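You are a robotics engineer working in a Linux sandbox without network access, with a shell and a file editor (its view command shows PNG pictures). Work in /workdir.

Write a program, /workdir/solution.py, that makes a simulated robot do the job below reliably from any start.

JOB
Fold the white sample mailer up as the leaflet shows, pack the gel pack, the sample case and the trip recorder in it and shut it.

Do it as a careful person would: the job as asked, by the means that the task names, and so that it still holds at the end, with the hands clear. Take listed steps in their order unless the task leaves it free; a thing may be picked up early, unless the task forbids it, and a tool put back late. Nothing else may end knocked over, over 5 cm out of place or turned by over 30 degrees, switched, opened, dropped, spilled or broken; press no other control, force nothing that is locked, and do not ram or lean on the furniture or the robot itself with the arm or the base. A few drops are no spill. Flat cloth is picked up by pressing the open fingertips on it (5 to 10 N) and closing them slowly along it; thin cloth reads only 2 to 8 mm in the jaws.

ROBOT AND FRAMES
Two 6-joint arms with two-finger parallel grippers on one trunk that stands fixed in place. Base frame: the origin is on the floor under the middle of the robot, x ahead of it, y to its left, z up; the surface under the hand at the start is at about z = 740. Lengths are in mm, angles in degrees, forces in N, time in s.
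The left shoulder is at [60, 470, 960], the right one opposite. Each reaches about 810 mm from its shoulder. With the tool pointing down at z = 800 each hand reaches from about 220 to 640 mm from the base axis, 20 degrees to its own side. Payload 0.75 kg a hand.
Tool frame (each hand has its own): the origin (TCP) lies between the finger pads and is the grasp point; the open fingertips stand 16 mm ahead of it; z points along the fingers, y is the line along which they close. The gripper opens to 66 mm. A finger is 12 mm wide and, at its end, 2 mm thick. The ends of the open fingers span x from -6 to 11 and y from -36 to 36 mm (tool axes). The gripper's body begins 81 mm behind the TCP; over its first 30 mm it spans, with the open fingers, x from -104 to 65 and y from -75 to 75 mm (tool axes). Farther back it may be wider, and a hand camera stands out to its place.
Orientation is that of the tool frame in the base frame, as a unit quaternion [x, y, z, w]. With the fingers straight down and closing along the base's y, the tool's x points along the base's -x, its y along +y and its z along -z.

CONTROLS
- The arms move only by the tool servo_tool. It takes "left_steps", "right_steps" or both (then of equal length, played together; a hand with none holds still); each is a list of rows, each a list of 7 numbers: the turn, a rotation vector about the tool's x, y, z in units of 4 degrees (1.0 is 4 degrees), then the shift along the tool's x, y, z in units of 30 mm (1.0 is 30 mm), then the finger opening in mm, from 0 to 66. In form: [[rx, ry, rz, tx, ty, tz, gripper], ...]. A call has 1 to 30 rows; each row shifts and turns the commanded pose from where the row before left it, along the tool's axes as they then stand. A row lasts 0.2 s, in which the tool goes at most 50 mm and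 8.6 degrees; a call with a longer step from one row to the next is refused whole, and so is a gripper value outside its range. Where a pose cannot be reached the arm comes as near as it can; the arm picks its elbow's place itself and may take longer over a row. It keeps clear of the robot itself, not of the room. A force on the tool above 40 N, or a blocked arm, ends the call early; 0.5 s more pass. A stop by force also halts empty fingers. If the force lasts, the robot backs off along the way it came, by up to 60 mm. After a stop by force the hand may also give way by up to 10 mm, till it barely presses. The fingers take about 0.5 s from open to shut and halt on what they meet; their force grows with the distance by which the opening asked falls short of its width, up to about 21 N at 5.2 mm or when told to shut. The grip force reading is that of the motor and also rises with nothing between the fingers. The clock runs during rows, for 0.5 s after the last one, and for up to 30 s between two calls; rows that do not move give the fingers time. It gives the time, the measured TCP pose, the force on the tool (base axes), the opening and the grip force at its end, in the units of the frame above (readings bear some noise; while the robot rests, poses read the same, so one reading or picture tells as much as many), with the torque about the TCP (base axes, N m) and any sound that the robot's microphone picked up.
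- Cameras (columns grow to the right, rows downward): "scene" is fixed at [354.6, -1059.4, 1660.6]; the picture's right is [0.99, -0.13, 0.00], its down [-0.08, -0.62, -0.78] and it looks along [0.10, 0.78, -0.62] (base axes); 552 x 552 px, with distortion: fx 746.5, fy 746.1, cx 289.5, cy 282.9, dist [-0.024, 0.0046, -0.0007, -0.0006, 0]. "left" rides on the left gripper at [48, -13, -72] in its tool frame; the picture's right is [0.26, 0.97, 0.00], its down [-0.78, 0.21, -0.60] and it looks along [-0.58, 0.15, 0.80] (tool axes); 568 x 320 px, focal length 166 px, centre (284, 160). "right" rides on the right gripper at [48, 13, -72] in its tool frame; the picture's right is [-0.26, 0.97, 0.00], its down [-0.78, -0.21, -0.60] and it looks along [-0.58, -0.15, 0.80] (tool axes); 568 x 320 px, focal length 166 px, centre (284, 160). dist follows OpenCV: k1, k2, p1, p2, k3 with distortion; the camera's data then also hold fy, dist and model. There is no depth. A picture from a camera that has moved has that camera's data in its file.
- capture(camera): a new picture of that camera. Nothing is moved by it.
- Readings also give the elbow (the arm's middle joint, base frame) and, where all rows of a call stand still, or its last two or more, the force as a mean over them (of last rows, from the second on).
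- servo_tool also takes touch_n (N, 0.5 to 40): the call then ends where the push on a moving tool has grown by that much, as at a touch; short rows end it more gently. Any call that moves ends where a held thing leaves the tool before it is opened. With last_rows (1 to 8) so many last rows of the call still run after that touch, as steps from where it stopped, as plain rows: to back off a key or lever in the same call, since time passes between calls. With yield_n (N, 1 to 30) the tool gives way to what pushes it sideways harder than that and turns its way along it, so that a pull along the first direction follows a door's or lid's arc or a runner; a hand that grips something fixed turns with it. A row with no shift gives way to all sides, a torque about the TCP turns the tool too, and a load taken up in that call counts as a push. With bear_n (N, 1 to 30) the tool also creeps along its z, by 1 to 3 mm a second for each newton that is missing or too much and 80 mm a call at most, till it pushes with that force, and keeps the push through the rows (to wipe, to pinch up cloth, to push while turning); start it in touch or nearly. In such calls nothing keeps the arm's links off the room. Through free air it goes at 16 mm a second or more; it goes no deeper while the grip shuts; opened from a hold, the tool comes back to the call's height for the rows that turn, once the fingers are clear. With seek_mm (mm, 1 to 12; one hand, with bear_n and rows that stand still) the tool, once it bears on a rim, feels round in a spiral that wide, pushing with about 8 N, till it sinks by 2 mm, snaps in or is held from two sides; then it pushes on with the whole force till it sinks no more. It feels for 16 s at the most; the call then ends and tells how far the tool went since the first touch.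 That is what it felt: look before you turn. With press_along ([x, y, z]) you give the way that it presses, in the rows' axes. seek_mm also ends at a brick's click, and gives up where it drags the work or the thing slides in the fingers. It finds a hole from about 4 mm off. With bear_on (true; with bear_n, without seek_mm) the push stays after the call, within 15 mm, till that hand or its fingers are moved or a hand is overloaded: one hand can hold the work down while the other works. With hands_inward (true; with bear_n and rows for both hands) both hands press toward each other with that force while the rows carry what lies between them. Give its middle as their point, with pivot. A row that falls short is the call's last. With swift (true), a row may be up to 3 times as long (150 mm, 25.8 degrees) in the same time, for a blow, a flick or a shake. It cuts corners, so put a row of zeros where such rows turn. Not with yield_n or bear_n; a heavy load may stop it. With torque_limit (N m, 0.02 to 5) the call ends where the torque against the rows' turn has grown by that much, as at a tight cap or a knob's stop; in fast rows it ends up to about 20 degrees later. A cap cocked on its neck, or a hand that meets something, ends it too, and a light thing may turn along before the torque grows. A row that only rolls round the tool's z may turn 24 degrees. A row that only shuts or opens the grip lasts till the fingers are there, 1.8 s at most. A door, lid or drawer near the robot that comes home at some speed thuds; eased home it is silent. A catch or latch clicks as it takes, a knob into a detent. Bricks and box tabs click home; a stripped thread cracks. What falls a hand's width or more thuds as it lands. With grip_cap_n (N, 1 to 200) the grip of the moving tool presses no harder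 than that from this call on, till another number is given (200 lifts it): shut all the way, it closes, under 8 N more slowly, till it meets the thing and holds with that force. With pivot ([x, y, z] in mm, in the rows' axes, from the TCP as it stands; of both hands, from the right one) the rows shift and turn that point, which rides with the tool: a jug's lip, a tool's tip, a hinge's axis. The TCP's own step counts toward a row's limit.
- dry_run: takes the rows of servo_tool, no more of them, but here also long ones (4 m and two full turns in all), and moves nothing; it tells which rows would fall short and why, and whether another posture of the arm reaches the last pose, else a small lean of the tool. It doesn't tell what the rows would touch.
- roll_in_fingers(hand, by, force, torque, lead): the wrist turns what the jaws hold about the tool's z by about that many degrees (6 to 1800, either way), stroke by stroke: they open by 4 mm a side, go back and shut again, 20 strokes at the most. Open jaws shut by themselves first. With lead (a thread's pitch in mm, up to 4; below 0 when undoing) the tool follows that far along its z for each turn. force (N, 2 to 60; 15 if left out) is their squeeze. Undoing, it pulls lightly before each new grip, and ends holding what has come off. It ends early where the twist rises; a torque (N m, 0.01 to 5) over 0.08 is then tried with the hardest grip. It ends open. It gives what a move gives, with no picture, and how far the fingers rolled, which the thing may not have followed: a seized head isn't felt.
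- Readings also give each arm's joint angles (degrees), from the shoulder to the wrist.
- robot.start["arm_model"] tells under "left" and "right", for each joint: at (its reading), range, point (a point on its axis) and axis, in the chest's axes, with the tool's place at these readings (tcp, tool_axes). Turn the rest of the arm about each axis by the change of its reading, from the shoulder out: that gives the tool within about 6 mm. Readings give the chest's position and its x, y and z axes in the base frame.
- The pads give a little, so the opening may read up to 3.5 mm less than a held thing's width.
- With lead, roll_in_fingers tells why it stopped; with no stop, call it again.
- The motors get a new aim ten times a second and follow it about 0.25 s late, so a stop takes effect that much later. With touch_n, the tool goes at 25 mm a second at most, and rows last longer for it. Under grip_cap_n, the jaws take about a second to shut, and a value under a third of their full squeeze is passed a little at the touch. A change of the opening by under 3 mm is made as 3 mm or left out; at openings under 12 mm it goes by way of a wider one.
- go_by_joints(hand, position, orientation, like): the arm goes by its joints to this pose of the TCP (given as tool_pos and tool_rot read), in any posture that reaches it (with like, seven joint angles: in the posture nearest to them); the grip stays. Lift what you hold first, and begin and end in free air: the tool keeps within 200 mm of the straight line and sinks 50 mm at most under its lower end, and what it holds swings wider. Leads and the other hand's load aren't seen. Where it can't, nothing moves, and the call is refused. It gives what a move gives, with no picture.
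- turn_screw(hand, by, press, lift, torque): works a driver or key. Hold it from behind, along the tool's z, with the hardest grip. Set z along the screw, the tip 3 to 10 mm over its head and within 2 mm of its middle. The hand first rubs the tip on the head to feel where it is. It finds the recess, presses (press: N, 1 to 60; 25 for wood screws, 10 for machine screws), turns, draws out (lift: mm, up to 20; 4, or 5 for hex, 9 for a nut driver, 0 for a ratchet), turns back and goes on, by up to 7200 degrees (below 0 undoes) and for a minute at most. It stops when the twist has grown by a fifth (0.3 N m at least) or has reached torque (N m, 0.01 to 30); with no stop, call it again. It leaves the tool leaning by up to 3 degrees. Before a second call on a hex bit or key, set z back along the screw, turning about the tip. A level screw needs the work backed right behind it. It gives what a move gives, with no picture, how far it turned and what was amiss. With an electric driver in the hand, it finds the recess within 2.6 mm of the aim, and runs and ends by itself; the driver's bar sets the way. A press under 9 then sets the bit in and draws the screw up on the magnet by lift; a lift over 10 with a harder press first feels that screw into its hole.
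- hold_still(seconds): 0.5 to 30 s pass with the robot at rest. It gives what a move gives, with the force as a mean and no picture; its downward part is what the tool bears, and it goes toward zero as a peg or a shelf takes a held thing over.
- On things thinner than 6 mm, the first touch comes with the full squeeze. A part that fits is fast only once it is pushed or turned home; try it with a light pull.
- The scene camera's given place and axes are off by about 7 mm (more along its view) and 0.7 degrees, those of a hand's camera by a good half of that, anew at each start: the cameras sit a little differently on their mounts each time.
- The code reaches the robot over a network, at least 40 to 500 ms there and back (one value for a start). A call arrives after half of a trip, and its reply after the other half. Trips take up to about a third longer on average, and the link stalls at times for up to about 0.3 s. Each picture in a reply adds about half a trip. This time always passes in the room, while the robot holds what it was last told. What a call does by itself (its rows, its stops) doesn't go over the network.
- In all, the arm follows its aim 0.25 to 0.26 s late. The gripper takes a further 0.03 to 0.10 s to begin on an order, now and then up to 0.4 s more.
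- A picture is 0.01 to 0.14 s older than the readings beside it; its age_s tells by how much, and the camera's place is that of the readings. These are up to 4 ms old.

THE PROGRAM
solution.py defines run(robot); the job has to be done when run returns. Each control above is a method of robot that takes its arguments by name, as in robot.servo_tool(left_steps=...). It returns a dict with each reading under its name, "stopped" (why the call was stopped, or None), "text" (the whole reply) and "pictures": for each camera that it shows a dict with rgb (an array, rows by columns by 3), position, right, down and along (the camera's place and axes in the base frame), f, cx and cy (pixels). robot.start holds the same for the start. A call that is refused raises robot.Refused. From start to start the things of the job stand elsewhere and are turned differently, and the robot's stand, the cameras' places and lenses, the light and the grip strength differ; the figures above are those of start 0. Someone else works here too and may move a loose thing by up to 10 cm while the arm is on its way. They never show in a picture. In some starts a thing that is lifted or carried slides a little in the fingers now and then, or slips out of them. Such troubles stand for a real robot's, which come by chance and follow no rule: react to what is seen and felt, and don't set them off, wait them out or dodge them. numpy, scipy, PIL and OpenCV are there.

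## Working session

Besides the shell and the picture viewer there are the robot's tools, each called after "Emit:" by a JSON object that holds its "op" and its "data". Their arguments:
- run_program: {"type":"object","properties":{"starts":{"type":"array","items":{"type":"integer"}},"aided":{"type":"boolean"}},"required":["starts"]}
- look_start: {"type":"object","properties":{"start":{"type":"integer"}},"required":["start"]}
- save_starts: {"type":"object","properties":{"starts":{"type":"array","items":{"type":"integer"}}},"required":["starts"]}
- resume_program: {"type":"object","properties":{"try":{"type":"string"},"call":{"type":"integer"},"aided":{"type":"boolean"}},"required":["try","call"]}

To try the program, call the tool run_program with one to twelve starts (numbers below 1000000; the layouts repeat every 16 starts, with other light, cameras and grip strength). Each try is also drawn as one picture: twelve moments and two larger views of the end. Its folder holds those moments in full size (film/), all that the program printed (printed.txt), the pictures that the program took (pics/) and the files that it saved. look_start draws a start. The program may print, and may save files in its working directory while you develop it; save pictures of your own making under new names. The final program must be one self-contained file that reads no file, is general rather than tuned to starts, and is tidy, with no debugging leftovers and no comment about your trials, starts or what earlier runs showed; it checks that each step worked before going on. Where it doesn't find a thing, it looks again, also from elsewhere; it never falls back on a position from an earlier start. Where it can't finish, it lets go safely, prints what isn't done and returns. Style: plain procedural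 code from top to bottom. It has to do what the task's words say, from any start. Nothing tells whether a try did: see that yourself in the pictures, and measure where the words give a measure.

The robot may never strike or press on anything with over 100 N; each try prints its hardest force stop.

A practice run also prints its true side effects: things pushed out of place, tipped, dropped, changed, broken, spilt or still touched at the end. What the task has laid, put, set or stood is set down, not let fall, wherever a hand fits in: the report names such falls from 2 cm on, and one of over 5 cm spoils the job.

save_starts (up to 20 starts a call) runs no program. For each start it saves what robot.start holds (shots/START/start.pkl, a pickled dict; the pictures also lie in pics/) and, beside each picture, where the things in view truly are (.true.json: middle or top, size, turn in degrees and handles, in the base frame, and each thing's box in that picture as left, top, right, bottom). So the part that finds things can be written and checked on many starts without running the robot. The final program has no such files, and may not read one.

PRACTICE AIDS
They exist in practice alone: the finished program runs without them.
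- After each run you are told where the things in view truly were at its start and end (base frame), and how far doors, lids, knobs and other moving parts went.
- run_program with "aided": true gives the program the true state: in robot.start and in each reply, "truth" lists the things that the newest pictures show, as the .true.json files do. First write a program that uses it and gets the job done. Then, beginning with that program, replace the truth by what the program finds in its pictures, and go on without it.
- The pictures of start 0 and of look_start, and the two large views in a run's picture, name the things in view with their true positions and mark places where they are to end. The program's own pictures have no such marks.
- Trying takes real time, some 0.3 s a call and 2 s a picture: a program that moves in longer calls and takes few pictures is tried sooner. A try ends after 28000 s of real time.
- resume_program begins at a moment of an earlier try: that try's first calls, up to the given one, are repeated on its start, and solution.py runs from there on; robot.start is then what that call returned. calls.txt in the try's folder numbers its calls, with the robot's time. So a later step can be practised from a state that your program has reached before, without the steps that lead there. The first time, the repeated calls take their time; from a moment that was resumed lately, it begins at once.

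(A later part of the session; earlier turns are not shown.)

Emit:
{"op": "run_program", "data": {"starts": [189,190,191,192,193,194,195,196,197,198,199,200]}}

```text
start 189: the program ran to its end; ended at 1146 s after 441 calls; force stops 1, the hardest at 40 N; side effects: none; picture: runs/093_start189/film.png
truly, at the start (base frame, mm): white sample mailer middle [453.0, 56.0, 741.0], turned -169.0 degrees; gel pack middle [294.0, 309.0, 751.0], turned -47.0 degrees; white sample mailer inside top [453.0, 54.0, 743.0], turned -169.0 degrees; sample case middle [570.0, -323.0, 752.0], turned -99.0 degrees; trip recorder middle [516.0, -217.0, 749.0], turned 116.0 degrees; white sample mailer inner wall middle [428.0, 181.0, 741.0], turned to 0.0 degrees (shut 90.0, open 0.0); white sample mailer wall top middle [432.0, 157.0, 741.0], turned to -0.0 degrees (shut 90.0, open 0.0); white sample mailer front wall middle [437.0, 132.0, 741.0], turned to -0.0 degrees (shut 90.0, open 0.0); white sample mailer right front ear middle [326.0, 112.0, 741.0], turned to -0.0 degrees (shut 90.0, open 0.0); white sample mailer right lid wing middle [382.0, -115.0, 741.0], turned to 0.0 degrees (shut 90.0, open 0.0); white sample mailer right side middle [342.0, 34.0, 741.0], turned to 0.0 degrees (shut 90.0, open 0.0); white sample mailer right back ear middle [357.0, -43.0, 741.0], turned to 0.0 degrees (shut 90.0, open 0.0); white sample mailer left front ear middle [548.0, 157.0, 741.0], turned to -0.0 degrees (shut 90.0, open 0.0); white sample mailer left side middle [564.0, 78.0, 741.0], turned to 0.0 degrees (shut 90.0, open 0.0); white sample mailer back wall middle [468.0, -21.0, 741.0], turned to -0.0 degrees (shut 90.0, open 0.0); white sample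 mailer lid middle [482.0, -93.0, 741.0], turned to -0.0 degrees (shut 90.0, open 0.0)
truly, at the end (base frame, mm): white sample mailer middle [427.0, -44.0, 741.0], turned 0.0 degrees; gel pack middle [375.0, -37.0, 754.0], turned -179.0 degrees; white sample mailer inside top [427.0, -42.0, 743.0], turned 0.0 degrees; sample case middle [422.0, -38.0, 755.0], turned -180.0 degrees; trip recorder middle [478.0, -35.0, 752.0], turned 0.0 degrees; white sample mailer wall top middle [427.0, -98.0, 785.0], turned to 87.6 degrees (shut 90.0, open 0.0); white sample mailer front wall middle [427.0, -101.0, 763.0], turned to 89.3 degrees (shut 90.0, open 0.0); white sample mailer inner wall middle [427.0, -94.0, 764.0], turned to 91.4 degrees (shut 90.0, open 0.0)
truly, parts that move: white sample mailer inner wall turns from 90 (shut) to 0 (open) degrees: 0 at the start, -0.1 to 113.8 on the way, 91.4 at the end; white sample mailer wall top turns from 90 (shut) to 0 (open) degrees: -0 at the start, -0.3 to 98.1 on the way, 87.6 at the end; white sample mailer front wall turns from 90 (shut) to 0 (open) degrees: -0 at the start, -0.1 to 92.3 on the way, 89.3 at the end; white sample mailer right front ear turns from 90 (shut) to 0 (open) degrees: -0 at the start, -29.8 to 146.3 on the way, 89.5 at the end; white sample mailer right lid wing turns from 90 (shut) to 0 (open) degrees: 0 at the start, -0.3 to 148.5 on the way, 87.5 at the end; white sample mailer right side turns from 90 (shut) to 0 (open) degrees: 0 at the start, -0.1 to 147 on the way, 89.8 at the end; white sample mailer right back ear turns from 90 (shut) to 0 (open) degrees: 0 at the start, -29.8 to 145.6 on the way, 89.3 at the end; white sample mailer left front ear turns from 90 (shut) to 0 (open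) degrees: -0 at the start, -24.4 to 146.5 on the way, 89.5 at the end
The mailer is folded, packed and shut.

start 190: the program ran to its end; ended at 1278 s after 498 calls; force stops 0; side effects: none; picture: runs/093_start190/film.png
truly, at the start (base frame, mm): white sample mailer middle [475.0, -53.0, 741.0], turned 122.0 degrees; gel pack middle [673.0, 328.0, 751.0], turned 135.0 degrees; white sample mailer inside top [473.0, -54.0, 743.0], turned 122.0 degrees; sample case middle [417.0, -357.0, 752.0], turned -85.0 degrees; trip recorder middle [660.0, -179.0, 749.0], turned -41.0 degrees; white sample mailer right front ear middle [482.0, 85.0, 741.0], turned to -0.0 degrees (shut 90.0, open 0.0); white sample mailer right side middle [414.0, 42.0, 741.0], turned to 0.0 degrees (shut 90.0, open 0.0); white sample mailer right back ear middle [349.0, 1.0, 741.0], turned to 0.0 degrees (shut 90.0, open 0.0); white sample mailer front wall middle [541.0, -11.0, 741.0], turned to -0.0 degrees (shut 90.0, open 0.0); white sample mailer right lid wing middle [290.0, -49.0, 741.0], turned to 0.0 degrees (shut 90.0, open 0.0); white sample mailer wall top middle [562.0, 2.0, 741.0], turned to -0.0 degrees (shut 90.0, open 0.0); white sample mailer inner wall middle [582.0, 15.0, 741.0], turned to -0.0 degrees (shut 90.0, open 0.0); white sample mailer left lid wing middle [400.0, -222.0, 741.0], turned to 0.0 degrees (shut 90.0, open 0.0); white sample mailer lid flap middle [289.0, -171.0, 741.0], turned to 0.0 degrees (shut 90.0, open 0.0); white sample mailer back wall middle [408.0, -95.0, 741.0], turned to -0.0 degrees (shut 90.0, open 0.0); white sample mailer lid middle [347.0, -134.0, 741.0], turned to -0.0 degrees (shut 90.0, open 0.0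)
truly, at the end (base frame, mm): white sample mailer middle [434.0, -47.0, 741.0], turned 0.0 degrees; gel pack middle [379.0, -40.0, 754.0], turned -2.0 degrees; white sample mailer inside top [434.0, -45.0, 743.0], turned 0.0 degrees; sample case middle [426.0, -38.0, 755.0], turned 178.0 degrees; trip recorder middle [483.0, -40.0, 752.0], turned 178.0 degrees; white sample mailer wall top middle [434.0, -101.0, 784.0], turned to 92.4 degrees (shut 90.0, open 0.0); white sample mailer front wall middle [434.0, -104.0, 763.0], turned to 89.3 degrees (shut 90.0, open 0.0); white sample mailer inner wall middle [434.0, -97.0, 763.0], turned to 86.7 degrees (shut 90.0, open 0.0); white sample mailer lid flap middle [434.0, -92.0, 761.0], turned to 83.0 degrees (shut 90.0, open 0.0)
truly, parts that move: white sample mailer right front ear turns from 90 (shut) to 0 (open) degrees: -0 at the start, -31.2 to 146.6 on the way, 89.5 at the end; white sample mailer right side turns from 90 (shut) to 0 (open) degrees: 0 at the start, -0.1 to 147.3 on the way, 89.8 at the end; white sample mailer right back ear turns from 90 (shut) to 0 (open) degrees: 0 at the start, -31.1 to 145.7 on the way, 89.4 at the end; white sample mailer front wall turns from 90 (shut) to 0 (open) degrees: -0 at the start, -0.1 to 91.6 on the way, 89.3 at the end; white sample mailer right lid wing turns from 90 (shut) to 0 (open) degrees: 0 at the start, 0 to 149.2 on the way, 87.5 at the end; white sample mailer wall top turns from 90 (shut) to 0 (open) degrees: -0 at the start, -0.1 to 98.3 on the way, 92.4 at the end; white sample mailer inner wall turns from 90 (shut) to 0 (open) degrees: -0 at the start, -0 to 111.3 on the way, 86.7 at the end; white sample mailer left lid wing turns from 90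 (shut) to 0 (open) degrees: 0 at the start, -1.3 to 146.6 on the way, 87.5 at the end
The mailer is folded, packed and shut.

start 191: the program ran to its end; ended at 1426 s after 472 calls; force stops 0; side effects: none; picture: runs/093_start191/film.png
truly, at the start (base frame, mm): white sample mailer middle [441.0, -52.0, 741.0], turned 22.0 degrees; gel pack middle [472.0, 283.0, 751.0], turned -106.0 degrees; white sample mailer inside top [440.0, -51.0, 743.0], turned 22.0 degrees; sample case middle [694.0, -389.0, 752.0], turned -169.0 degrees; trip recorder middle [268.0, -271.0, 749.0], turned 52.0 degrees; white sample mailer lid flap middle [360.0, 152.0, 741.0], turned to 0.0 degrees (shut 90.0, open 0.0); white sample mailer lid middle [385.0, 88.0, 741.0], turned to -0.0 degrees (shut 90.0, open 0.0); white sample mailer left lid wing middle [289.0, 53.0, 741.0], turned to 0.0 degrees (shut 90.0, open 0.0); white sample mailer back wall middle [412.0, 20.0, 741.0], turned to -0.0 degrees (shut 90.0, open 0.0); white sample mailer left front ear middle [366.0, -169.0, 741.0], turned to -0.0 degrees (shut 90.0, open 0.0); white sample mailer left back ear middle [307.0, -22.0, 741.0], turned to 0.0 degrees (shut 90.0, open 0.0); white sample mailer right lid wing middle [480.0, 128.0, 741.0], turned to 0.0 degrees (shut 90.0, open 0.0); white sample mailer inner wall middle [488.0, -171.0, 741.0], turned to 0.0 degrees (shut 90.0, open 0.0); white sample mailer wall top middle [479.0, -148.0, 741.0], turned to -0.0 degrees (shut 90.0, open 0.0); white sample mailer front wall middle [470.0, -125.0, 741.0], turned to -0.0 degrees (shut 90.0, open 0.0); white sample mailer left side middle [336.0, -94.0, 741.0], turned to 0.0 degrees (shut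 90.0, open 0.0)
truly, at the end (base frame, mm): white sample mailer middle [426.0, -45.0, 741.0], turned 1.0 degrees; gel pack middle [375.0, -40.0, 754.0], turned 180.0 degrees; white sample mailer inside top [426.0, -44.0, 743.0], turned 1.0 degrees; sample case middle [421.0, -39.0, 755.0], turned 0.0 degrees; trip recorder middle [476.0, -36.0, 752.0], turned 0.0 degrees; white sample mailer wall top middle [427.0, -99.0, 785.0], turned to 89.0 degrees (shut 90.0, open 0.0); white sample mailer front wall middle [427.0, -102.0, 763.0], turned to 89.3 degrees (shut 90.0, open 0.0); white sample mailer inner wall middle [427.0, -95.0, 764.0], turned to 90.1 degrees (shut 90.0, open 0.0)
truly, parts that move: white sample mailer lid flap turns from 90 (shut) to 0 (open) degrees: 0 at the start, -19.1 to 106.2 on the way, 83 at the end; white sample mailer lid turns from 90 (shut) to 0 (open) degrees: -0 at the start, -4.7 to 96.5 on the way, 96.4 at the end; white sample mailer left lid wing turns from 90 (shut) to 0 (open) degrees: 0 at the start, -1.7 to 144.7 on the way, 87.5 at the end; white sample mailer back wall turns from 90 (shut) to 0 (open) degrees: -0 at the start, -1.7 to 90.8 on the way, 87.3 at the end; white sample mailer left front ear turns from 90 (shut) to 0 (open) degrees: -0 at the start, -27.2 to 145.7 on the way, 89.5 at the end; white sample mailer left back ear turns from 90 (shut) to 0 (open) degrees: 0 at the start, -27.2 to 145.8 on the way, 89.3 at the end; white sample mailer right lid wing turns from 90 (shut) to 0 (open) degrees: 0 at the start, -0.4 to 150 on the way, 87.6 at the end; white sample mailer inner wall turns from 90 (shut) to 0 (open) degrees: 0 at the start, 0 to 111 on the way, 90.1 at the end
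The mailer is folded, packed and shut.

start 192: the program ran to its end; ended at 1136 s after 449 calls; force stops 0; side effects: none; picture: runs/093_start192/film.png
truly, at the start (base frame, mm): white sample mailer middle [473.0, -107.0, 741.0], turned 6.0 degrees; gel pack middle [532.0, 362.0, 751.0], turned 54.0 degrees; white sample mailer inside top [473.0, -106.0, 743.0], turned 6.0 degrees; sample case middle [680.0, -339.0, 752.0], turned 163.0 degrees; trip recorder middle [451.0, -367.0, 749.0], turned -35.0 degrees; white sample mailer left lid wing middle [355.0, 35.0, 741.0], turned to 0.0 degrees (shut 90.0, open 0.0); white sample mailer left back ear middle [353.0, -42.0, 741.0], turned to 0.0 degrees (shut 90.0, open 0.0); white sample mailer lid middle [457.0, 43.0, 741.0], turned to -0.0 degrees (shut 90.0, open 0.0); white sample mailer lid flap middle [450.0, 111.0, 741.0], turned to 0.0 degrees (shut 90.0, open 0.0); white sample mailer back wall middle [465.0, -30.0, 741.0], turned to -0.0 degrees (shut 90.0, open 0.0); white sample mailer left side middle [361.0, -119.0, 741.0], turned to 0.0 degrees (shut 90.0, open 0.0); white sample mailer inner wall middle [487.0, -234.0, 741.0], turned to 0.0 degrees (shut 90.0, open 0.0); white sample mailer right lid wing middle [559.0, 56.0, 741.0], turned to 0.0 degrees (shut 90.0, open 0.0); white sample mailer wall top middle [484.0, -210.0, 741.0], turned to -0.0 degrees (shut 90.0, open 0.0); white sample mailer left front ear middle [370.0, -199.0, 741.0], turned to -0.0 degrees (shut 90.0, open 0.0); white sample mailer front wall middle [482.0, -185.0, 741.0], turned to -0.0 degrees (shut 90.0, open 0.0)
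truly, at the end (base frame, mm): white sample mailer middle [433.0, -45.0, 741.0], turned 0.0 degrees; gel pack middle [380.0, -38.0, 754.0], turned 179.0 degrees; white sample mailer inside top [433.0, -43.0, 743.0], turned 0.0 degrees; sample case middle [426.0, -38.0, 755.0], turned -3.0 degrees; trip recorder middle [484.0, -38.0, 752.0], turned 179.0 degrees; white sample mailer wall top middle [433.0, -98.0, 785.0], turned to 85.0 degrees (shut 90.0, open 0.0); white sample mailer front wall middle [433.0, -102.0, 763.0], turned to 89.3 degrees (shut 90.0, open 0.0); white sample mailer inner wall middle [433.0, -94.0, 764.0], turned to 94.0 degrees (shut 90.0, open 0.0)
truly, parts that move: white sample mailer left lid wing turns from 90 (shut) to 0 (open) degrees: 0 at the start, -1.5 to 144.5 on the way, 87.5 at the end; white sample mailer left back ear turns from 90 (shut) to 0 (open) degrees: 0 at the start, -28.2 to 146 on the way, 89.3 at the end; white sample mailer lid turns from 90 (shut) to 0 (open) degrees: -0 at the start, -5.4 to 96.4 on the way, 96.4 at the end; white sample mailer lid flap turns from 90 (shut) to 0 (open) degrees: 0 at the start, -16.9 to 104 on the way, 83.1 at the end; white sample mailer back wall turns from 90 (shut) to 0 (open) degrees: -0 at the start, -0.7 to 90.7 on the way, 87.3 at the end; white sample mailer left side turns from 90 (shut) to 0 (open) degrees: 0 at the start, 0 to 146.7 on the way, 89.9 at the end; white sample mailer inner wall turns from 90 (shut) to 0 (open) degrees: 0 at the start, 0 to 110 on the way, 94 at the end; white sample mailer right lid wing turns from 90 (shut) to 0 (open) degrees: 0 at the start, 0 to 148.8 on the way, 87.5 at the end
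The mailer is folded, packed and shut.

start 193: the program ran to its end; ended at 1164 s after 445 calls; force stops 0; side effects: none; picture: runs/093_start193/film.png
truly, at the start (base frame, mm): white sample mailer middle [312.0, -12.0, 741.0], turned -83.0 degrees; gel pack middle [385.0, 304.0, 751.0], turned 99.0 degrees; white sample mailer inside top [313.0, -11.0, 743.0], turned -83.0 degrees; sample case middle [434.0, -217.0, 752.0], turned 81.0 degrees; trip recorder middle [324.0, -229.0, 749.0], turned -121.0 degrees; white sample mailer left side middle [298.0, 101.0, 741.0], turned to 0.0 degrees (shut 90.0, open 0.0); white sample mailer left back ear middle [375.0, 110.0, 741.0], turned to 0.0 degrees (shut 90.0, open 0.0); white sample mailer left front ear middle [218.0, 91.0, 741.0], turned to -0.0 degrees (shut 90.0, open 0.0); white sample mailer left lid wing middle [452.0, 109.0, 741.0], turned to 0.0 degrees (shut 90.0, open 0.0); white sample mailer back wall middle [389.0, -2.0, 741.0], turned to -0.0 degrees (shut 90.0, open 0.0); white sample mailer front wall middle [234.0, -21.0, 741.0], turned to -0.0 degrees (shut 90.0, open 0.0); white sample mailer lid middle [462.0, 7.0, 741.0], turned to -0.0 degrees (shut 90.0, open 0.0); white sample mailer wall top middle [209.0, -24.0, 741.0], turned to -0.0 degrees (shut 90.0, open 0.0); white sample mailer inner wall middle [185.0, -27.0, 741.0], turned to -0.0 degrees (shut 90.0, open 0.0); white sample mailer right side middle [326.0, -124.0, 741.0], turned to 0.0 degrees (shut 90.0, open 0.0); white sample mailer right front ear middle [246.0, -134.0, 741.0], turned to -0.0 degrees (shut 90.0, open 0.0)
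truly, at the end (base frame, mm): white sample mailer middle [422.0, -44.0, 741.0], turned 0.0 degrees; gel pack middle [369.0, -39.0, 754.0], turned -1.0 degrees; white sample mailer inside top [422.0, -42.0, 743.0], turned 0.0 degrees; sample case middle [416.0, -37.0, 755.0], turned -2.0 degrees; trip recorder middle [472.0, -37.0, 752.0], turned 178.0 degrees; white sample mailer wall top middle [422.0, -97.0, 785.0], turned to 89.4 degrees (shut 90.0, open 0.0); white sample mailer front wall middle [422.0, -101.0, 763.0], turned to 89.3 degrees (shut 90.0, open 0.0); white sample mailer inner wall middle [422.0, -94.0, 763.0], turned to 89.7 degrees (shut 90.0, open 0.0)
truly, parts that move: white sample mailer left side turns from 90 (shut) to 0 (open) degrees: 0 at the start, 0 to 148.5 on the way, 89.9 at the end; white sample mailer left back ear turns from 90 (shut) to 0 (open) degrees: 0 at the start, -36.3 to 146.6 on the way, 89.3 at the end; white sample mailer left front ear turns from 90 (shut) to 0 (open) degrees: -0 at the start, -36.4 to 146 on the way, 89.5 at the end; white sample mailer left lid wing turns from 90 (shut) to 0 (open) degrees: 0 at the start, -1 to 145.4 on the way, 87.5 at the end; white sample mailer back wall turns from 90 (shut) to 0 (open) degrees: -0 at the start, -0.9 to 90.7 on the way, 87.3 at the end; white sample mailer front wall turns from 90 (shut) to 0 (open) degrees: -0 at the start, -0.1 to 91.7 on the way, 89.3 at the end; white sample mailer lid turns from 90 (shut) to 0 (open) degrees: -0 at the start, -5 to 96.5 on the way, 96.4 at the end; white sample mailer wall top turns from 90 (shut) to 0 (open) degrees: -0 at the start, -0 to 98.2 on the way, 89.4 at the end
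The mailer is folded, packed and shut.

start 194: the program ran to its end; ended at 1348 s after 464 calls; force stops 0; side effects: none; picture: runs/093_start194/film.png
truly, at the start (base frame, mm): white sample mailer middle [400.0, -4.0, 741.0], turned 147.0 degrees; gel pack middle [484.0, 297.0, 751.0], turned -129.0 degrees; white sample mailer inside top [399.0, -5.0, 743.0], turned 147.0 degrees; sample case middle [455.0, -279.0, 752.0], turned 175.0 degrees; trip recorder middle [326.0, -295.0, 749.0], turned 158.0 degrees; white sample mailer right front ear middle [349.0, 125.0, 741.0], turned to -0.0 degrees (shut 90.0, open 0.0); white sample mailer right side middle [305.0, 58.0, 741.0], turned to 0.0 degrees (shut 90.0, open 0.0); white sample mailer front wall middle [442.0, 62.0, 741.0], turned to -0.0 degrees (shut 90.0, open 0.0); white sample mailer wall top middle [456.0, 83.0, 741.0], turned to -0.0 degrees (shut 90.0, open 0.0); white sample mailer inner wall middle [469.0, 103.0, 741.0], turned to 0.0 degrees (shut 90.0, open 0.0); white sample mailer left lid wing middle [402.0, -188.0, 741.0], turned to 0.0 degrees (shut 90.0, open 0.0); white sample mailer lid flap middle [280.0, -188.0, 741.0], turned to 0.0 degrees (shut 90.0, open 0.0); white sample mailer right back ear middle [263.0, -7.0, 741.0], turned to 0.0 degrees (shut 90.0, open 0.0); white sample mailer lid middle [317.0, -130.0, 741.0], turned to -0.0 degrees (shut 90.0, open 0.0); white sample mailer left back ear middle [452.0, -130.0, 741.0], turned to 0.0 degrees (shut 90.0, open 0.0); white sample mailer back wall middle [357.0, -69.0, 741.0], turned to -0.0 degrees (shut 90.0, open 0.0)
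truly, at the end (base frame, mm): white sample mailer middle [439.0, -44.0, 741.0], turned 0.0 degrees; gel pack middle [389.0, -37.0, 754.0], turned -179.0 degrees; white sample mailer inside top [439.0, -42.0, 743.0], turned 0.0 degrees; sample case middle [435.0, -37.0, 755.0], turned 3.0 degrees; trip recorder middle [489.0, -38.0, 752.0], turned -1.0 degrees; white sample mailer wall top middle [439.0, -98.0, 785.0], turned to 85.8 degrees (shut 90.0, open 0.0); white sample mailer front wall middle [439.0, -101.0, 763.0], turned to 89.3 degrees (shut 90.0, open 0.0); white sample mailer inner wall middle [439.0, -94.0, 764.0], turned to 93.2 degrees (shut 90.0, open 0.0)
truly, parts that move: white sample mailer right front ear turns from 90 (shut) to 0 (open) degrees: -0 at the start, -23.3 to 146.6 on the way, 89.5 at the end; white sample mailer right side turns from 90 (shut) to 0 (open) degrees: 0 at the start, 0 to 144.3 on the way, 89.9 at the end; white sample mailer front wall turns from 90 (shut) to 0 (open) degrees: -0 at the start, -0.1 to 92.2 on the way, 89.3 at the end; white sample mailer wall top turns from 90 (shut) to 0 (open) degrees: -0 at the start, -0.1 to 98.1 on the way, 85.8 at the end; white sample mailer inner wall turns from 90 (shut) to 0 (open) degrees: 0 at the start, 0 to 110.4 on the way, 93.2 at the end; white sample mailer left lid wing turns from 90 (shut) to 0 (open) degrees: 0 at the start, -0.9 to 145.4 on the way, 87.5 at the end; white sample mailer lid flap turns from 90 (shut) to 0 (open) degrees: 0 at the start, -15.9 to 105.7 on the way, 83.1 at the end; white sample mailer right back ear turns from 90 (shut) to 0 (open) degrees: 0 at the start, -23.3 to 145.8 on the way, 89.4 at the end
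The mailer is folded, packed and shut.

start 195: the program ran to its end; ended at 1199 s after 457 calls; force stops 0; side effects: none; picture: runs/093_start195/film.png
truly, at the start (base frame, mm): white sample mailer middle [391.0, -35.0, 741.0], turned -17.0 degrees; gel pack middle [458.0, 293.0, 751.0], turned -65.0 degrees; white sample mailer inside top [391.0, -33.0, 743.0], turned -17.0 degrees; sample case middle [498.0, -301.0, 752.0], turned 46.0 degrees; trip recorder middle [362.0, -284.0, 749.0], turned -139.0 degrees; white sample mailer inner wall middle [354.0, -157.0, 741.0], turned to 0.0 degrees (shut 90.0, open 0.0); white sample mailer wall top middle [361.0, -134.0, 741.0], turned to -0.0 degrees (shut 90.0, open 0.0); white sample mailer front wall middle [368.0, -110.0, 741.0], turned to -0.0 degrees (shut 90.0, open 0.0); white sample mailer left back ear middle [305.0, 72.0, 741.0], turned to 0.0 degrees (shut 90.0, open 0.0); white sample mailer left lid wing middle [337.0, 142.0, 741.0], turned to 0.0 degrees (shut 90.0, open 0.0); white sample mailer right front ear middle [476.0, -144.0, 741.0], turned to -0.0 degrees (shut 90.0, open 0.0); white sample mailer back wall middle [413.0, 40.0, 741.0], turned to -0.0 degrees (shut 90.0, open 0.0); white sample mailer lid middle [434.0, 110.0, 741.0], turned to -0.0 degrees (shut 90.0, open 0.0); white sample mailer left front ear middle [259.0, -79.0, 741.0], turned to -0.0 degrees (shut 90.0, open 0.0); white sample mailer left side middle [282.0, -2.0, 741.0], turned to 0.0 degrees (shut 90.0, open 0.0); white sample mailer lid flap middle [454.0, 176.0, 741.0], turned to 0.0 degrees (shut 90.0, open 0.0)
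truly, at the end (base frame, mm): white sample mailer middle [425.0, -47.0, 741.0], turned 1.0 degrees; gel pack middle [374.0, -41.0, 754.0], turned -179.0 degrees; white sample mailer inside top [425.0, -45.0, 743.0], turned 1.0 degrees; sample case middle [421.0, -41.0, 755.0], turned -1.0 degrees; trip recorder middle [474.0, -39.0, 752.0], turned 178.0 degrees; white sample mailer wall top middle [426.0, -100.0, 785.0], turned to 87.3 degrees (shut 90.0, open 0.0); white sample mailer front wall middle [426.0, -104.0, 763.0], turned to 89.3 degrees (shut 90.0, open 0.0); white sample mailer inner wall middle [426.0, -96.0, 764.0], turned to 91.7 degrees (shut 90.0, open 0.0)
truly, parts that move: white sample mailer inner wall turns from 90 (shut) to 0 (open) degrees: 0 at the start, 0 to 111.8 on the way, 91.7 at the end; white sample mailer wall top turns from 90 (shut) to 0 (open) degrees: -0 at the start, -0.1 to 97.7 on the way, 87.3 at the end; white sample mailer front wall turns from 90 (shut) to 0 (open) degrees: -0 at the start, -0.1 to 92.3 on the way, 89.3 at the end; white sample mailer left back ear turns from 90 (shut) to 0 (open) degrees: 0 at the start, -28.2 to 147.1 on the way, 89.3 at the end; white sample mailer left lid wing turns from 90 (shut) to 0 (open) degrees: 0 at the start, -1 to 145.1 on the way, 87.5 at the end; white sample mailer right front ear turns from 90 (shut) to 0 (open) degrees: -0 at the start, -25.7 to 146.7 on the way, 89.5 at the end; white sample mailer back wall turns from 90 (shut) to 0 (open) degrees: -0 at the start, -1.7 to 90.7 on the way, 87.3 at the end; white sample mailer lid turns from 90 (shut) to 0 (open) degrees: -0 at the start, -7.2 to 96.5 on the way, 96.4 at the end
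The mailer is folded, packed and shut.

start 196: the program ran to its end; ended at 1155 s after 455 calls; force stops 0; side effects: none; picture: runs/093_start196/film.png
truly, at the start (base frame, mm): white sample mailer middle [412.0, 45.0, 741.0], turned -176.0 degrees; gel pack middle [509.0, 309.0, 751.0], turned -161.0 degrees; white sample mailer inside top [413.0, 44.0, 743.0], turned -176.0 degrees; sample case middle [687.0, -293.0, 752.0], turned 123.0 degrees; trip recorder middle [435.0, -330.0, 749.0], turned 149.0 degrees; white sample mailer lid flap middle [427.0, -174.0, 741.0], turned to 0.0 degrees (shut 90.0, open 0.0); white sample mailer right lid wing middle [320.0, -115.0, 741.0], turned to 0.0 degrees (shut 90.0, open 0.0); white sample mailer lid middle [422.0, -105.0, 741.0], turned to -0.0 degrees (shut 90.0, open 0.0); white sample mailer right front ear middle [295.0, 118.0, 741.0], turned to -0.0 degrees (shut 90.0, open 0.0); white sample mailer front wall middle [407.0, 124.0, 741.0], turned to -0.0 degrees (shut 90.0, open 0.0); white sample mailer wall top middle [406.0, 148.0, 741.0], turned to -0.0 degrees (shut 90.0, open 0.0); white sample mailer right side middle [300.0, 38.0, 741.0], turned to 0.0 degrees (shut 90.0, open 0.0); white sample mailer inner wall middle [404.0, 173.0, 741.0], turned to 0.0 degrees (shut 90.0, open 0.0); white sample mailer right back ear middle [305.0, -39.0, 741.0], turned to 0.0 degrees (shut 90.0, open 0.0); white sample mailer back wall middle [418.0, -33.0, 741.0], turned to -0.0 degrees (shut 90.0, open 0.0); white sample mailer left lid wing middle [525.0, -101.0, 741.0], turned to 0.0 degrees (shut 90.0, open 0.0)
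truly, at the end (base frame, mm): white sample mailer middle [433.0, -48.0, 741.0], turned 1.0 degrees; gel pack middle [381.0, -45.0, 754.0], turned -1.0 degrees; white sample mailer inside top [433.0, -47.0, 743.0], turned 1.0 degrees; sample case middle [428.0, -40.0, 755.0], turned 0.0 degrees; trip recorder middle [483.0, -39.0, 752.0], turned -1.0 degrees; white sample mailer wall top middle [435.0, -102.0, 785.0], turned to 86.9 degrees (shut 90.0, open 0.0); white sample mailer front wall middle [435.0, -105.0, 763.0], turned to 89.3 degrees (shut 90.0, open 0.0); white sample mailer inner wall middle [435.0, -98.0, 764.0], turned to 92.1 degrees (shut 90.0, open 0.0)
truly, parts that move: white sample mailer lid flap turns from 90 (shut) to 0 (open) degrees: 0 at the start, -30.2 to 104.4 on the way, 83 at the end; white sample mailer right lid wing turns from 90 (shut) to 0 (open) degrees: 0 at the start, 0 to 149.7 on the way, 87.5 at the end; white sample mailer lid turns from 90 (shut) to 0 (open) degrees: -0 at the start, -3 to 96.5 on the way, 96.4 at the end; white sample mailer right front ear turns from 90 (shut) to 0 (open) degrees: -0 at the start, -29.6 to 146.8 on the way, 89.5 at the end; white sample mailer front wall turns from 90 (shut) to 0 (open) degrees: -0 at the start, -0.1 to 91.5 on the way, 89.3 at the end; white sample mailer wall top turns from 90 (shut) to 0 (open) degrees: -0 at the start, -0.2 to 98.1 on the way, 86.9 at the end; white sample mailer right side turns from 90 (shut) to 0 (open) degrees: 0 at the start, -0.1 to 146.8 on the way, 89.8 at the end; white sample mailer inner wall turns from 90 (shut) to 0 (open) degrees: 0 at the start, 0 to 111.3 on the way, 92.1 at the end
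The mailer is folded, packed and shut.

start 197: the program ran to its end; ended at 1131 s after 443 calls; force stops 0; side effects: none; picture: runs/093_start197/film.png
truly, at the start (base frame, mm): white sample mailer middle [461.0, -30.0, 741.0], turned -9.0 degrees; gel pack middle [395.0, 380.0, 751.0], turned -162.0 degrees; white sample mailer inside top [461.0, -28.0, 743.0], turned -9.0 degrees; sample case middle [540.0, -251.0, 752.0], turned 103.0 degrees; trip recorder middle [274.0, -225.0, 749.0], turned -16.0 degrees; white sample mailer left front ear middle [337.0, -92.0, 741.0], turned to -0.0 degrees (shut 90.0, open 0.0); white sample mailer inner wall middle [441.0, -156.0, 741.0], turned to 0.0 degrees (shut 90.0, open 0.0); white sample mailer wall top middle [445.0, -132.0, 741.0], turned to -0.0 degrees (shut 90.0, open 0.0); white sample mailer front wall middle [449.0, -107.0, 741.0], turned to -0.0 degrees (shut 90.0, open 0.0); white sample mailer left side middle [349.0, -12.0, 741.0], turned to 0.0 degrees (shut 90.0, open 0.0); white sample mailer left back ear middle [361.0, 64.0, 741.0], turned to 0.0 degrees (shut 90.0, open 0.0); white sample mailer left lid wing middle [383.0, 138.0, 741.0], turned to 0.0 degrees (shut 90.0, open 0.0); white sample mailer right front ear middle [560.0, -127.0, 741.0], turned to -0.0 degrees (shut 90.0, open 0.0); white sample mailer back wall middle [473.0, 47.0, 741.0], turned to -0.0 degrees (shut 90.0, open 0.0); white sample mailer lid middle [484.0, 120.0, 741.0], turned to -0.0 degrees (shut 90.0, open 0.0); white sample mailer right side middle [573.0, -47.0, 741.0], turned to 0.0 degrees (shut 90.0, open 0.0)
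truly, at the end (base frame, mm): white sample mailer middle [424.0, -43.0, 741.0], turned 1.0 degrees; gel pack middle [371.0, -36.0, 754.0], turned -1.0 degrees; white sample mailer inside top [424.0, -41.0, 743.0], turned 1.0 degrees; sample case middle [416.0, -38.0, 755.0], turned -1.0 degrees; trip recorder middle [473.0, -33.0, 752.0], turned 179.0 degrees; white sample mailer wall top middle [424.0, -96.0, 785.0], turned to 88.5 degrees (shut 90.0, open 0.0); white sample mailer front wall middle [424.0, -100.0, 763.0], turned to 89.3 degrees (shut 90.0, open 0.0); white sample mailer inner wall middle [424.0, -93.0, 764.0], turned to 90.6 degrees (shut 90.0, open 0.0)
truly, parts that move: white sample mailer left front ear turns from 90 (shut) to 0 (open) degrees: -0 at the start, -32.3 to 146.3 on the way, 89.5 at the end; white sample mailer inner wall turns from 90 (shut) to 0 (open) degrees: 0 at the start, 0 to 111.2 on the way, 90.6 at the end; white sample mailer wall top turns from 90 (shut) to 0 (open) degrees: -0 at the start, -0.2 to 98.1 on the way, 88.5 at the end; white sample mailer front wall turns from 90 (shut) to 0 (open) degrees: -0 at the start, -0.1 to 92.1 on the way, 89.3 at the end; white sample mailer left side turns from 90 (shut) to 0 (open) degrees: 0 at the start, 0 to 147.5 on the way, 89.9 at the end; white sample mailer left back ear turns from 90 (shut) to 0 (open) degrees: 0 at the start, -32.2 to 146 on the way, 89.3 at the end; white sample mailer left lid wing turns from 90 (shut) to 0 (open) degrees: 0 at the start, -2 to 144.6 on the way, 87.5 at the end; white sample mailer right front ear turns from 90 (shut) to 0 (open) degrees: -0 at the start, -29.1 to 146.3 on the way, 89.5 at the end
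The mailer is folded, packed and shut.

start 198: the program ran to its end; ended at 1152 s after 447 calls; force stops 0; side effects: none; picture: runs/093_start198/film.png
truly, at the start (base frame, mm): white sample mailer middle [419.0, 45.0, 741.0], turned -156.0 degrees; gel pack middle [404.0, 300.0, 751.0], turned 131.0 degrees; white sample mailer inside top [419.0, 44.0, 743.0], turned -156.0 degrees; sample case middle [384.0, -262.0, 752.0], turned -138.0 degrees; trip recorder middle [487.0, -329.0, 749.0], turned -108.0 degrees; white sample mailer right lid wing middle [386.0, -137.0, 741.0], turned to 0.0 degrees (shut 90.0, open 0.0); white sample mailer right back ear middle [346.0, -71.0, 741.0], turned to 0.0 degrees (shut 90.0, open 0.0); white sample mailer lid flap middle [506.0, -156.0, 741.0], turned to 0.0 degrees (shut 90.0, open 0.0); white sample mailer lid middle [479.0, -93.0, 741.0], turned to -0.0 degrees (shut 90.0, open 0.0); white sample mailer inner wall middle [368.0, 162.0, 741.0], turned to 0.0 degrees (shut 90.0, open 0.0); white sample mailer wall top middle [378.0, 140.0, 741.0], turned to -0.0 degrees (shut 90.0, open 0.0); white sample mailer back wall middle [450.0, -27.0, 741.0], turned to -0.0 degrees (shut 90.0, open 0.0); white sample mailer front wall middle [388.0, 117.0, 741.0], turned to -0.0 degrees (shut 90.0, open 0.0); white sample mailer right front ear middle [283.0, 74.0, 741.0], turned to -0.0 degrees (shut 90.0, open 0.0); white sample mailer right side middle [315.0, 0.0, 741.0], turned to 0.0 degrees (shut 90.0, open 0.0); white sample mailer left front ear middle [490.0, 164.0, 741.0], turned to -0.0 degrees (shut 90.0, open 0.0)
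truly, at the end (base frame, mm): white sample mailer middle [424.0, -46.0, 741.0], turned 0.0 degrees; gel pack middle [372.0, -39.0, 754.0], turned 0.0 degrees; white sample mailer inside top [424.0, -44.0, 743.0], turned 0.0 degrees; sample case middle [419.0, -40.0, 755.0], turned -180.0 degrees; trip recorder middle [474.0, -38.0, 752.0], turned 179.0 degrees; white sample mailer left front ear middle [360.0, -99.0, 763.0], turned to 89.5 degrees (shut 90.0, open 0.0); white sample mailer wall top middle [424.0, -99.0, 785.0], turned to 90.2 degrees (shut 90.0, open 0.0); white sample mailer front wall middle [424.0, -103.0, 763.0], turned to 89.4 degrees (shut 90.0, open 0.0); white sample mailer inner wall middle [424.0, -96.0, 763.0], turned to 89.9 degrees (shut 90.0, open 0.0)
truly, parts that move: white sample mailer right lid wing turns from 90 (shut) to 0 (open) degrees: 0 at the start, 0 to 148.8 on the way, 87.5 at the end; white sample mailer right back ear turns from 90 (shut) to 0 (open) degrees: 0 at the start, -27.9 to 145.7 on the way, 89.3 at the end; white sample mailer lid flap turns from 90 (shut) to 0 (open) degrees: 0 at the start, -21.7 to 106.6 on the way, 81.8 at the end; white sample mailer lid turns from 90 (shut) to 0 (open) degrees: -0 at the start, -5.7 to 96.5 on the way, 96.4 at the end; white sample mailer inner wall turns from 90 (shut) to 0 (open) degrees: 0 at the start, 0 to 111.9 on the way, 89.9 at the end; white sample mailer wall top turns from 90 (shut) to 0 (open) degrees: -0 at the start, -0.1 to 98.2 on the way, 90.2 at the end; white sample mailer back wall turns from 90 (shut) to 0 (open) degrees: -0 at the start, -1.2 to 90.6 on the way, 87.3 at the end; white sample mailer front wall turns from 90 (shut) to 0 (open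) degrees: -0 at the start, -0.1 to 91.9 on the way, 89.4 at the end
The mailer is folded, packed and shut.

start 199: the program ran to its end; ended at 1229 s after 467 calls; force stops 1, the hardest at 40 N; side effects: none; picture: runs/093_start199/film.png
truly, at the start (base frame, mm): white sample mailer middle [462.0, -33.0, 741.0], turned 80.0 degrees; gel pack middle [458.0, 300.0, 751.0], turned -63.0 degrees; white sample mailer inside top [461.0, -33.0, 743.0], turned 80.0 degrees; sample case middle [432.0, -278.0, 752.0], turned -121.0 degrees; trip recorder middle [518.0, -373.0, 749.0], turned -42.0 degrees; white sample mailer left back ear middle [367.0, -131.0, 741.0], turned to 0.0 degrees (shut 90.0, open 0.0); white sample mailer left side middle [443.0, -144.0, 741.0], turned to 0.0 degrees (shut 90.0, open 0.0); white sample mailer right lid wing middle [328.0, 94.0, 741.0], turned to 0.0 degrees (shut 90.0, open 0.0); white sample mailer left lid wing middle [294.0, -108.0, 741.0], turned to 0.0 degrees (shut 90.0, open 0.0); white sample mailer lid middle [313.0, -7.0, 741.0], turned to -0.0 degrees (shut 90.0, open 0.0); white sample mailer right back ear middle [405.0, 92.0, 741.0], turned to 0.0 degrees (shut 90.0, open 0.0); white sample mailer back wall middle [385.0, -20.0, 741.0], turned to -0.0 degrees (shut 90.0, open 0.0); white sample mailer lid flap middle [246.0, 4.0, 741.0], turned to -0.0 degrees (shut 90.0, open 0.0); white sample mailer left front ear middle [522.0, -158.0, 741.0], turned to -0.0 degrees (shut 90.0, open 0.0); white sample mailer right side middle [482.0, 79.0, 741.0], turned to 0.0 degrees (shut 90.0, open 0.0); white sample mailer front wall middle [540.0, -46.0, 741.0], turned to -0.0 degrees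 (shut 90.0, open 0.0)
truly, at the end (base frame, mm): white sample mailer middle [422.0, -39.0, 741.0], turned 2.0 degrees; gel pack middle [370.0, -32.0, 754.0], turned -179.0 degrees; white sample mailer inside top [422.0, -37.0, 743.0], turned 2.0 degrees; sample case middle [416.0, -33.0, 755.0], turned -179.0 degrees; trip recorder middle [473.0, -31.0, 752.0], turned -180.0 degrees; white sample mailer left front ear middle [360.0, -94.0, 763.0], turned to 89.5 degrees (shut 90.0, open 0.0); white sample mailer wall top middle [424.0, -92.0, 785.0], turned to 88.3 degrees (shut 90.0, open 0.0); white sample mailer front wall middle [424.0, -95.0, 763.0], turned to 89.3 degrees (shut 90.0, open 0.0); white sample mailer inner wall middle [424.0, -88.0, 764.0], turned to 90.8 degrees (shut 90.0, open 0.0)
truly, parts that move: white sample mailer left back ear turns from 90 (shut) to 0 (open) degrees: 0 at the start, -37.4 to 146.1 on the way, 89.3 at the end; white sample mailer left side turns from 90 (shut) to 0 (open) degrees: 0 at the start, -0.1 to 148.8 on the way, 89.9 at the end; white sample mailer right lid wing turns from 90 (shut) to 0 (open) degrees: 0 at the start, -0.2 to 149.3 on the way, 87.5 at the end; white sample mailer left lid wing turns from 90 (shut) to 0 (open) degrees: 0 at the start, -1.3 to 144.5 on the way, 87.5 at the end; white sample mailer lid turns from 90 (shut) to 0 (open) degrees: -0 at the start, -3.3 to 96.5 on the way, 96.4 at the end; white sample mailer right back ear turns from 90 (shut) to 0 (open) degrees: 0 at the start, -40.2 to 146.4 on the way, 89.4 at the end; white sample mailer back wall turns from 90 (shut) to 0 (open) degrees: -0 at the start, -0.6 to 90.6 on the way, 87.3 at the end; white sample mailer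 lid flap turns from 90 (shut) to 0 (open) degrees: -0 at the start, -19.7 to 105.9 on the way, 83 at the end
The mailer is folded, packed and shut.

start 200: the program ran to its end; ended at 1214 s after 463 calls; force stops 0; side effects: none; picture: runs/093_start200/film.png
truly, at the start (base frame, mm): white sample mailer middle [425.0, -4.0, 741.0], turned -177.0 degrees; gel pack middle [634.0, 300.0, 751.0], turned -144.0 degrees; white sample mailer inside top [425.0, -6.0, 743.0], turned -177.0 degrees; sample case middle [555.0, -348.0, 752.0], turned 13.0 degrees; trip recorder middle [647.0, -151.0, 749.0], turned -116.0 degrees; white sample mailer lid flap middle [435.0, -224.0, 741.0], turned to 0.0 degrees (shut 90.0, open 0.0); white sample mailer lid middle [432.0, -155.0, 741.0], turned to -0.0 degrees (shut 90.0, open 0.0); white sample mailer right front ear middle [308.0, 71.0, 741.0], turned to -0.0 degrees (shut 90.0, open 0.0); white sample mailer right lid wing middle [329.0, -163.0, 741.0], turned to 0.0 degrees (shut 90.0, open 0.0); white sample mailer inner wall middle [419.0, 123.0, 741.0], turned to 0.0 degrees (shut 90.0, open 0.0); white sample mailer wall top middle [420.0, 99.0, 741.0], turned to -0.0 degrees (shut 90.0, open 0.0); white sample mailer front wall middle [421.0, 74.0, 741.0], turned to -0.0 degrees (shut 90.0, open 0.0); white sample mailer left lid wing middle [534.0, -153.0, 741.0], turned to 0.0 degrees (shut 90.0, open 0.0); white sample mailer back wall middle [428.0, -83.0, 741.0], turned to -0.0 degrees (shut 90.0, open 0.0); white sample mailer right side middle [312.0, -10.0, 741.0], turned to 0.0 degrees (shut 90.0, open 0.0); white sample mailer right back ear middle [315.0, -87.0, 741.0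], turned to 0.0 degrees (shut 90.0, open 0.0)
truly, at the end (base frame, mm): white sample mailer middle [421.0, -39.0, 741.0], turned 0.0 degrees; gel pack middle [366.0, -32.0, 754.0], turned -1.0 degrees; white sample mailer inside top [421.0, -37.0, 743.0], turned 0.0 degrees; sample case middle [413.0, -29.0, 755.0], turned -179.0 degrees; trip recorder middle [469.0, -29.0, 752.0], turned 178.0 degrees; white sample mailer wall top middle [421.0, -93.0, 785.0], turned to 90.5 degrees (shut 90.0, open 0.0); white sample mailer front wall middle [421.0, -96.0, 763.0], turned to 89.3 degrees (shut 90.0, open 0.0); white sample mailer inner wall middle [421.0, -89.0, 763.0], turned to 88.6 degrees (shut 90.0, open 0.0)
truly, parts that move: white sample mailer lid flap turns from 90 (shut) to 0 (open) degrees: 0 at the start, -21.9 to 104.6 on the way, 83 at the end; white sample mailer lid turns from 90 (shut) to 0 (open) degrees: -0 at the start, -3 to 96.4 on the way, 96.4 at the end; white sample mailer right front ear turns from 90 (shut) to 0 (open) degrees: -0 at the start, -30.5 to 146.7 on the way, 89.6 at the end; white sample mailer right lid wing turns from 90 (shut) to 0 (open) degrees: 0 at the start, -0.6 to 149.7 on the way, 87.5 at the end; white sample mailer inner wall turns from 90 (shut) to 0 (open) degrees: 0 at the start, 0 to 110.3 on the way, 88.6 at the end; white sample mailer wall top turns from 90 (shut) to 0 (open) degrees: -0 at the start, -0 to 98.1 on the way, 90.5 at the end; white sample mailer front wall turns from 90 (shut) to 0 (open) degrees: -0 at the start, -0.1 to 92.1 on the way, 89.3 at the end; white sample mailer left lid wing turns from 90 (shut) to 0 (open) degrees: 0 at the start, -1.4 to 146 on the way, 87.5 at the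 end
The mailer is folded, packed and shut.
```

```bash
cd /workdir && md5sum solution.py dev/final_093.py runs/093_start189/solution.py && python3 - <<'EOF'
import glob, cv2, numpy as np
ims=[]
for d in sorted(glob.glob('/workdir/runs/093_start*')):
    f=sorted(glob.glob(d+'/film/*.png'))[-1]
    im=cv2.imread(f); h,w=im.shape[:2]
    im=cv2.resize(im[h//6:h-h//6,w//6:w-w//6],(380,380),interpolation=cv2.INTER_CUBIC)
    im=(255*(im/255.)**0.8).astype(np.uint8)
    cv2.putText(im,d[-3:],(6,24),0,.8,(0,255,255),2); ims.append(im)
cv2.imwrite('/workdir/v/ends.png',np.vstack([np.hstack(ims[i:i+4]) for i in range(0,12,4)]))
EOF
for d in runs/093_start*; do echo $d $(cat $d/printed.txt); done
```

```text
10e7ee42cbae878d74a4f159ccc995a9  solution.py
10e7ee42cbae878d74a4f159ccc995a9  dev/final_093.py
10e7ee42cbae878d74a4f159ccc995a9  runs/093_start189/solution.py
runs/093_start189 The mailer is folded, packed and shut.
runs/093_start190 The mailer is folded, packed and shut.
runs/093_start191 The mailer is folded, packed and shut.
runs/093_start192 The mailer is folded, packed and shut.
runs/093_start193 The mailer is folded, packed and shut.
runs/093_start194 The mailer is folded, packed and shut.
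runs/093_start195 The mailer is folded, packed and shut.
runs/093_start196 The mailer is folded, packed and shut.
runs/093_start197 The mailer is folded, packed and shut.
runs/093_start198 The mailer is folded, packed and shut.
runs/093_start199 The mailer is folded, packed and shut.
runs/093_start200 The mailer is folded, packed and shut.
```

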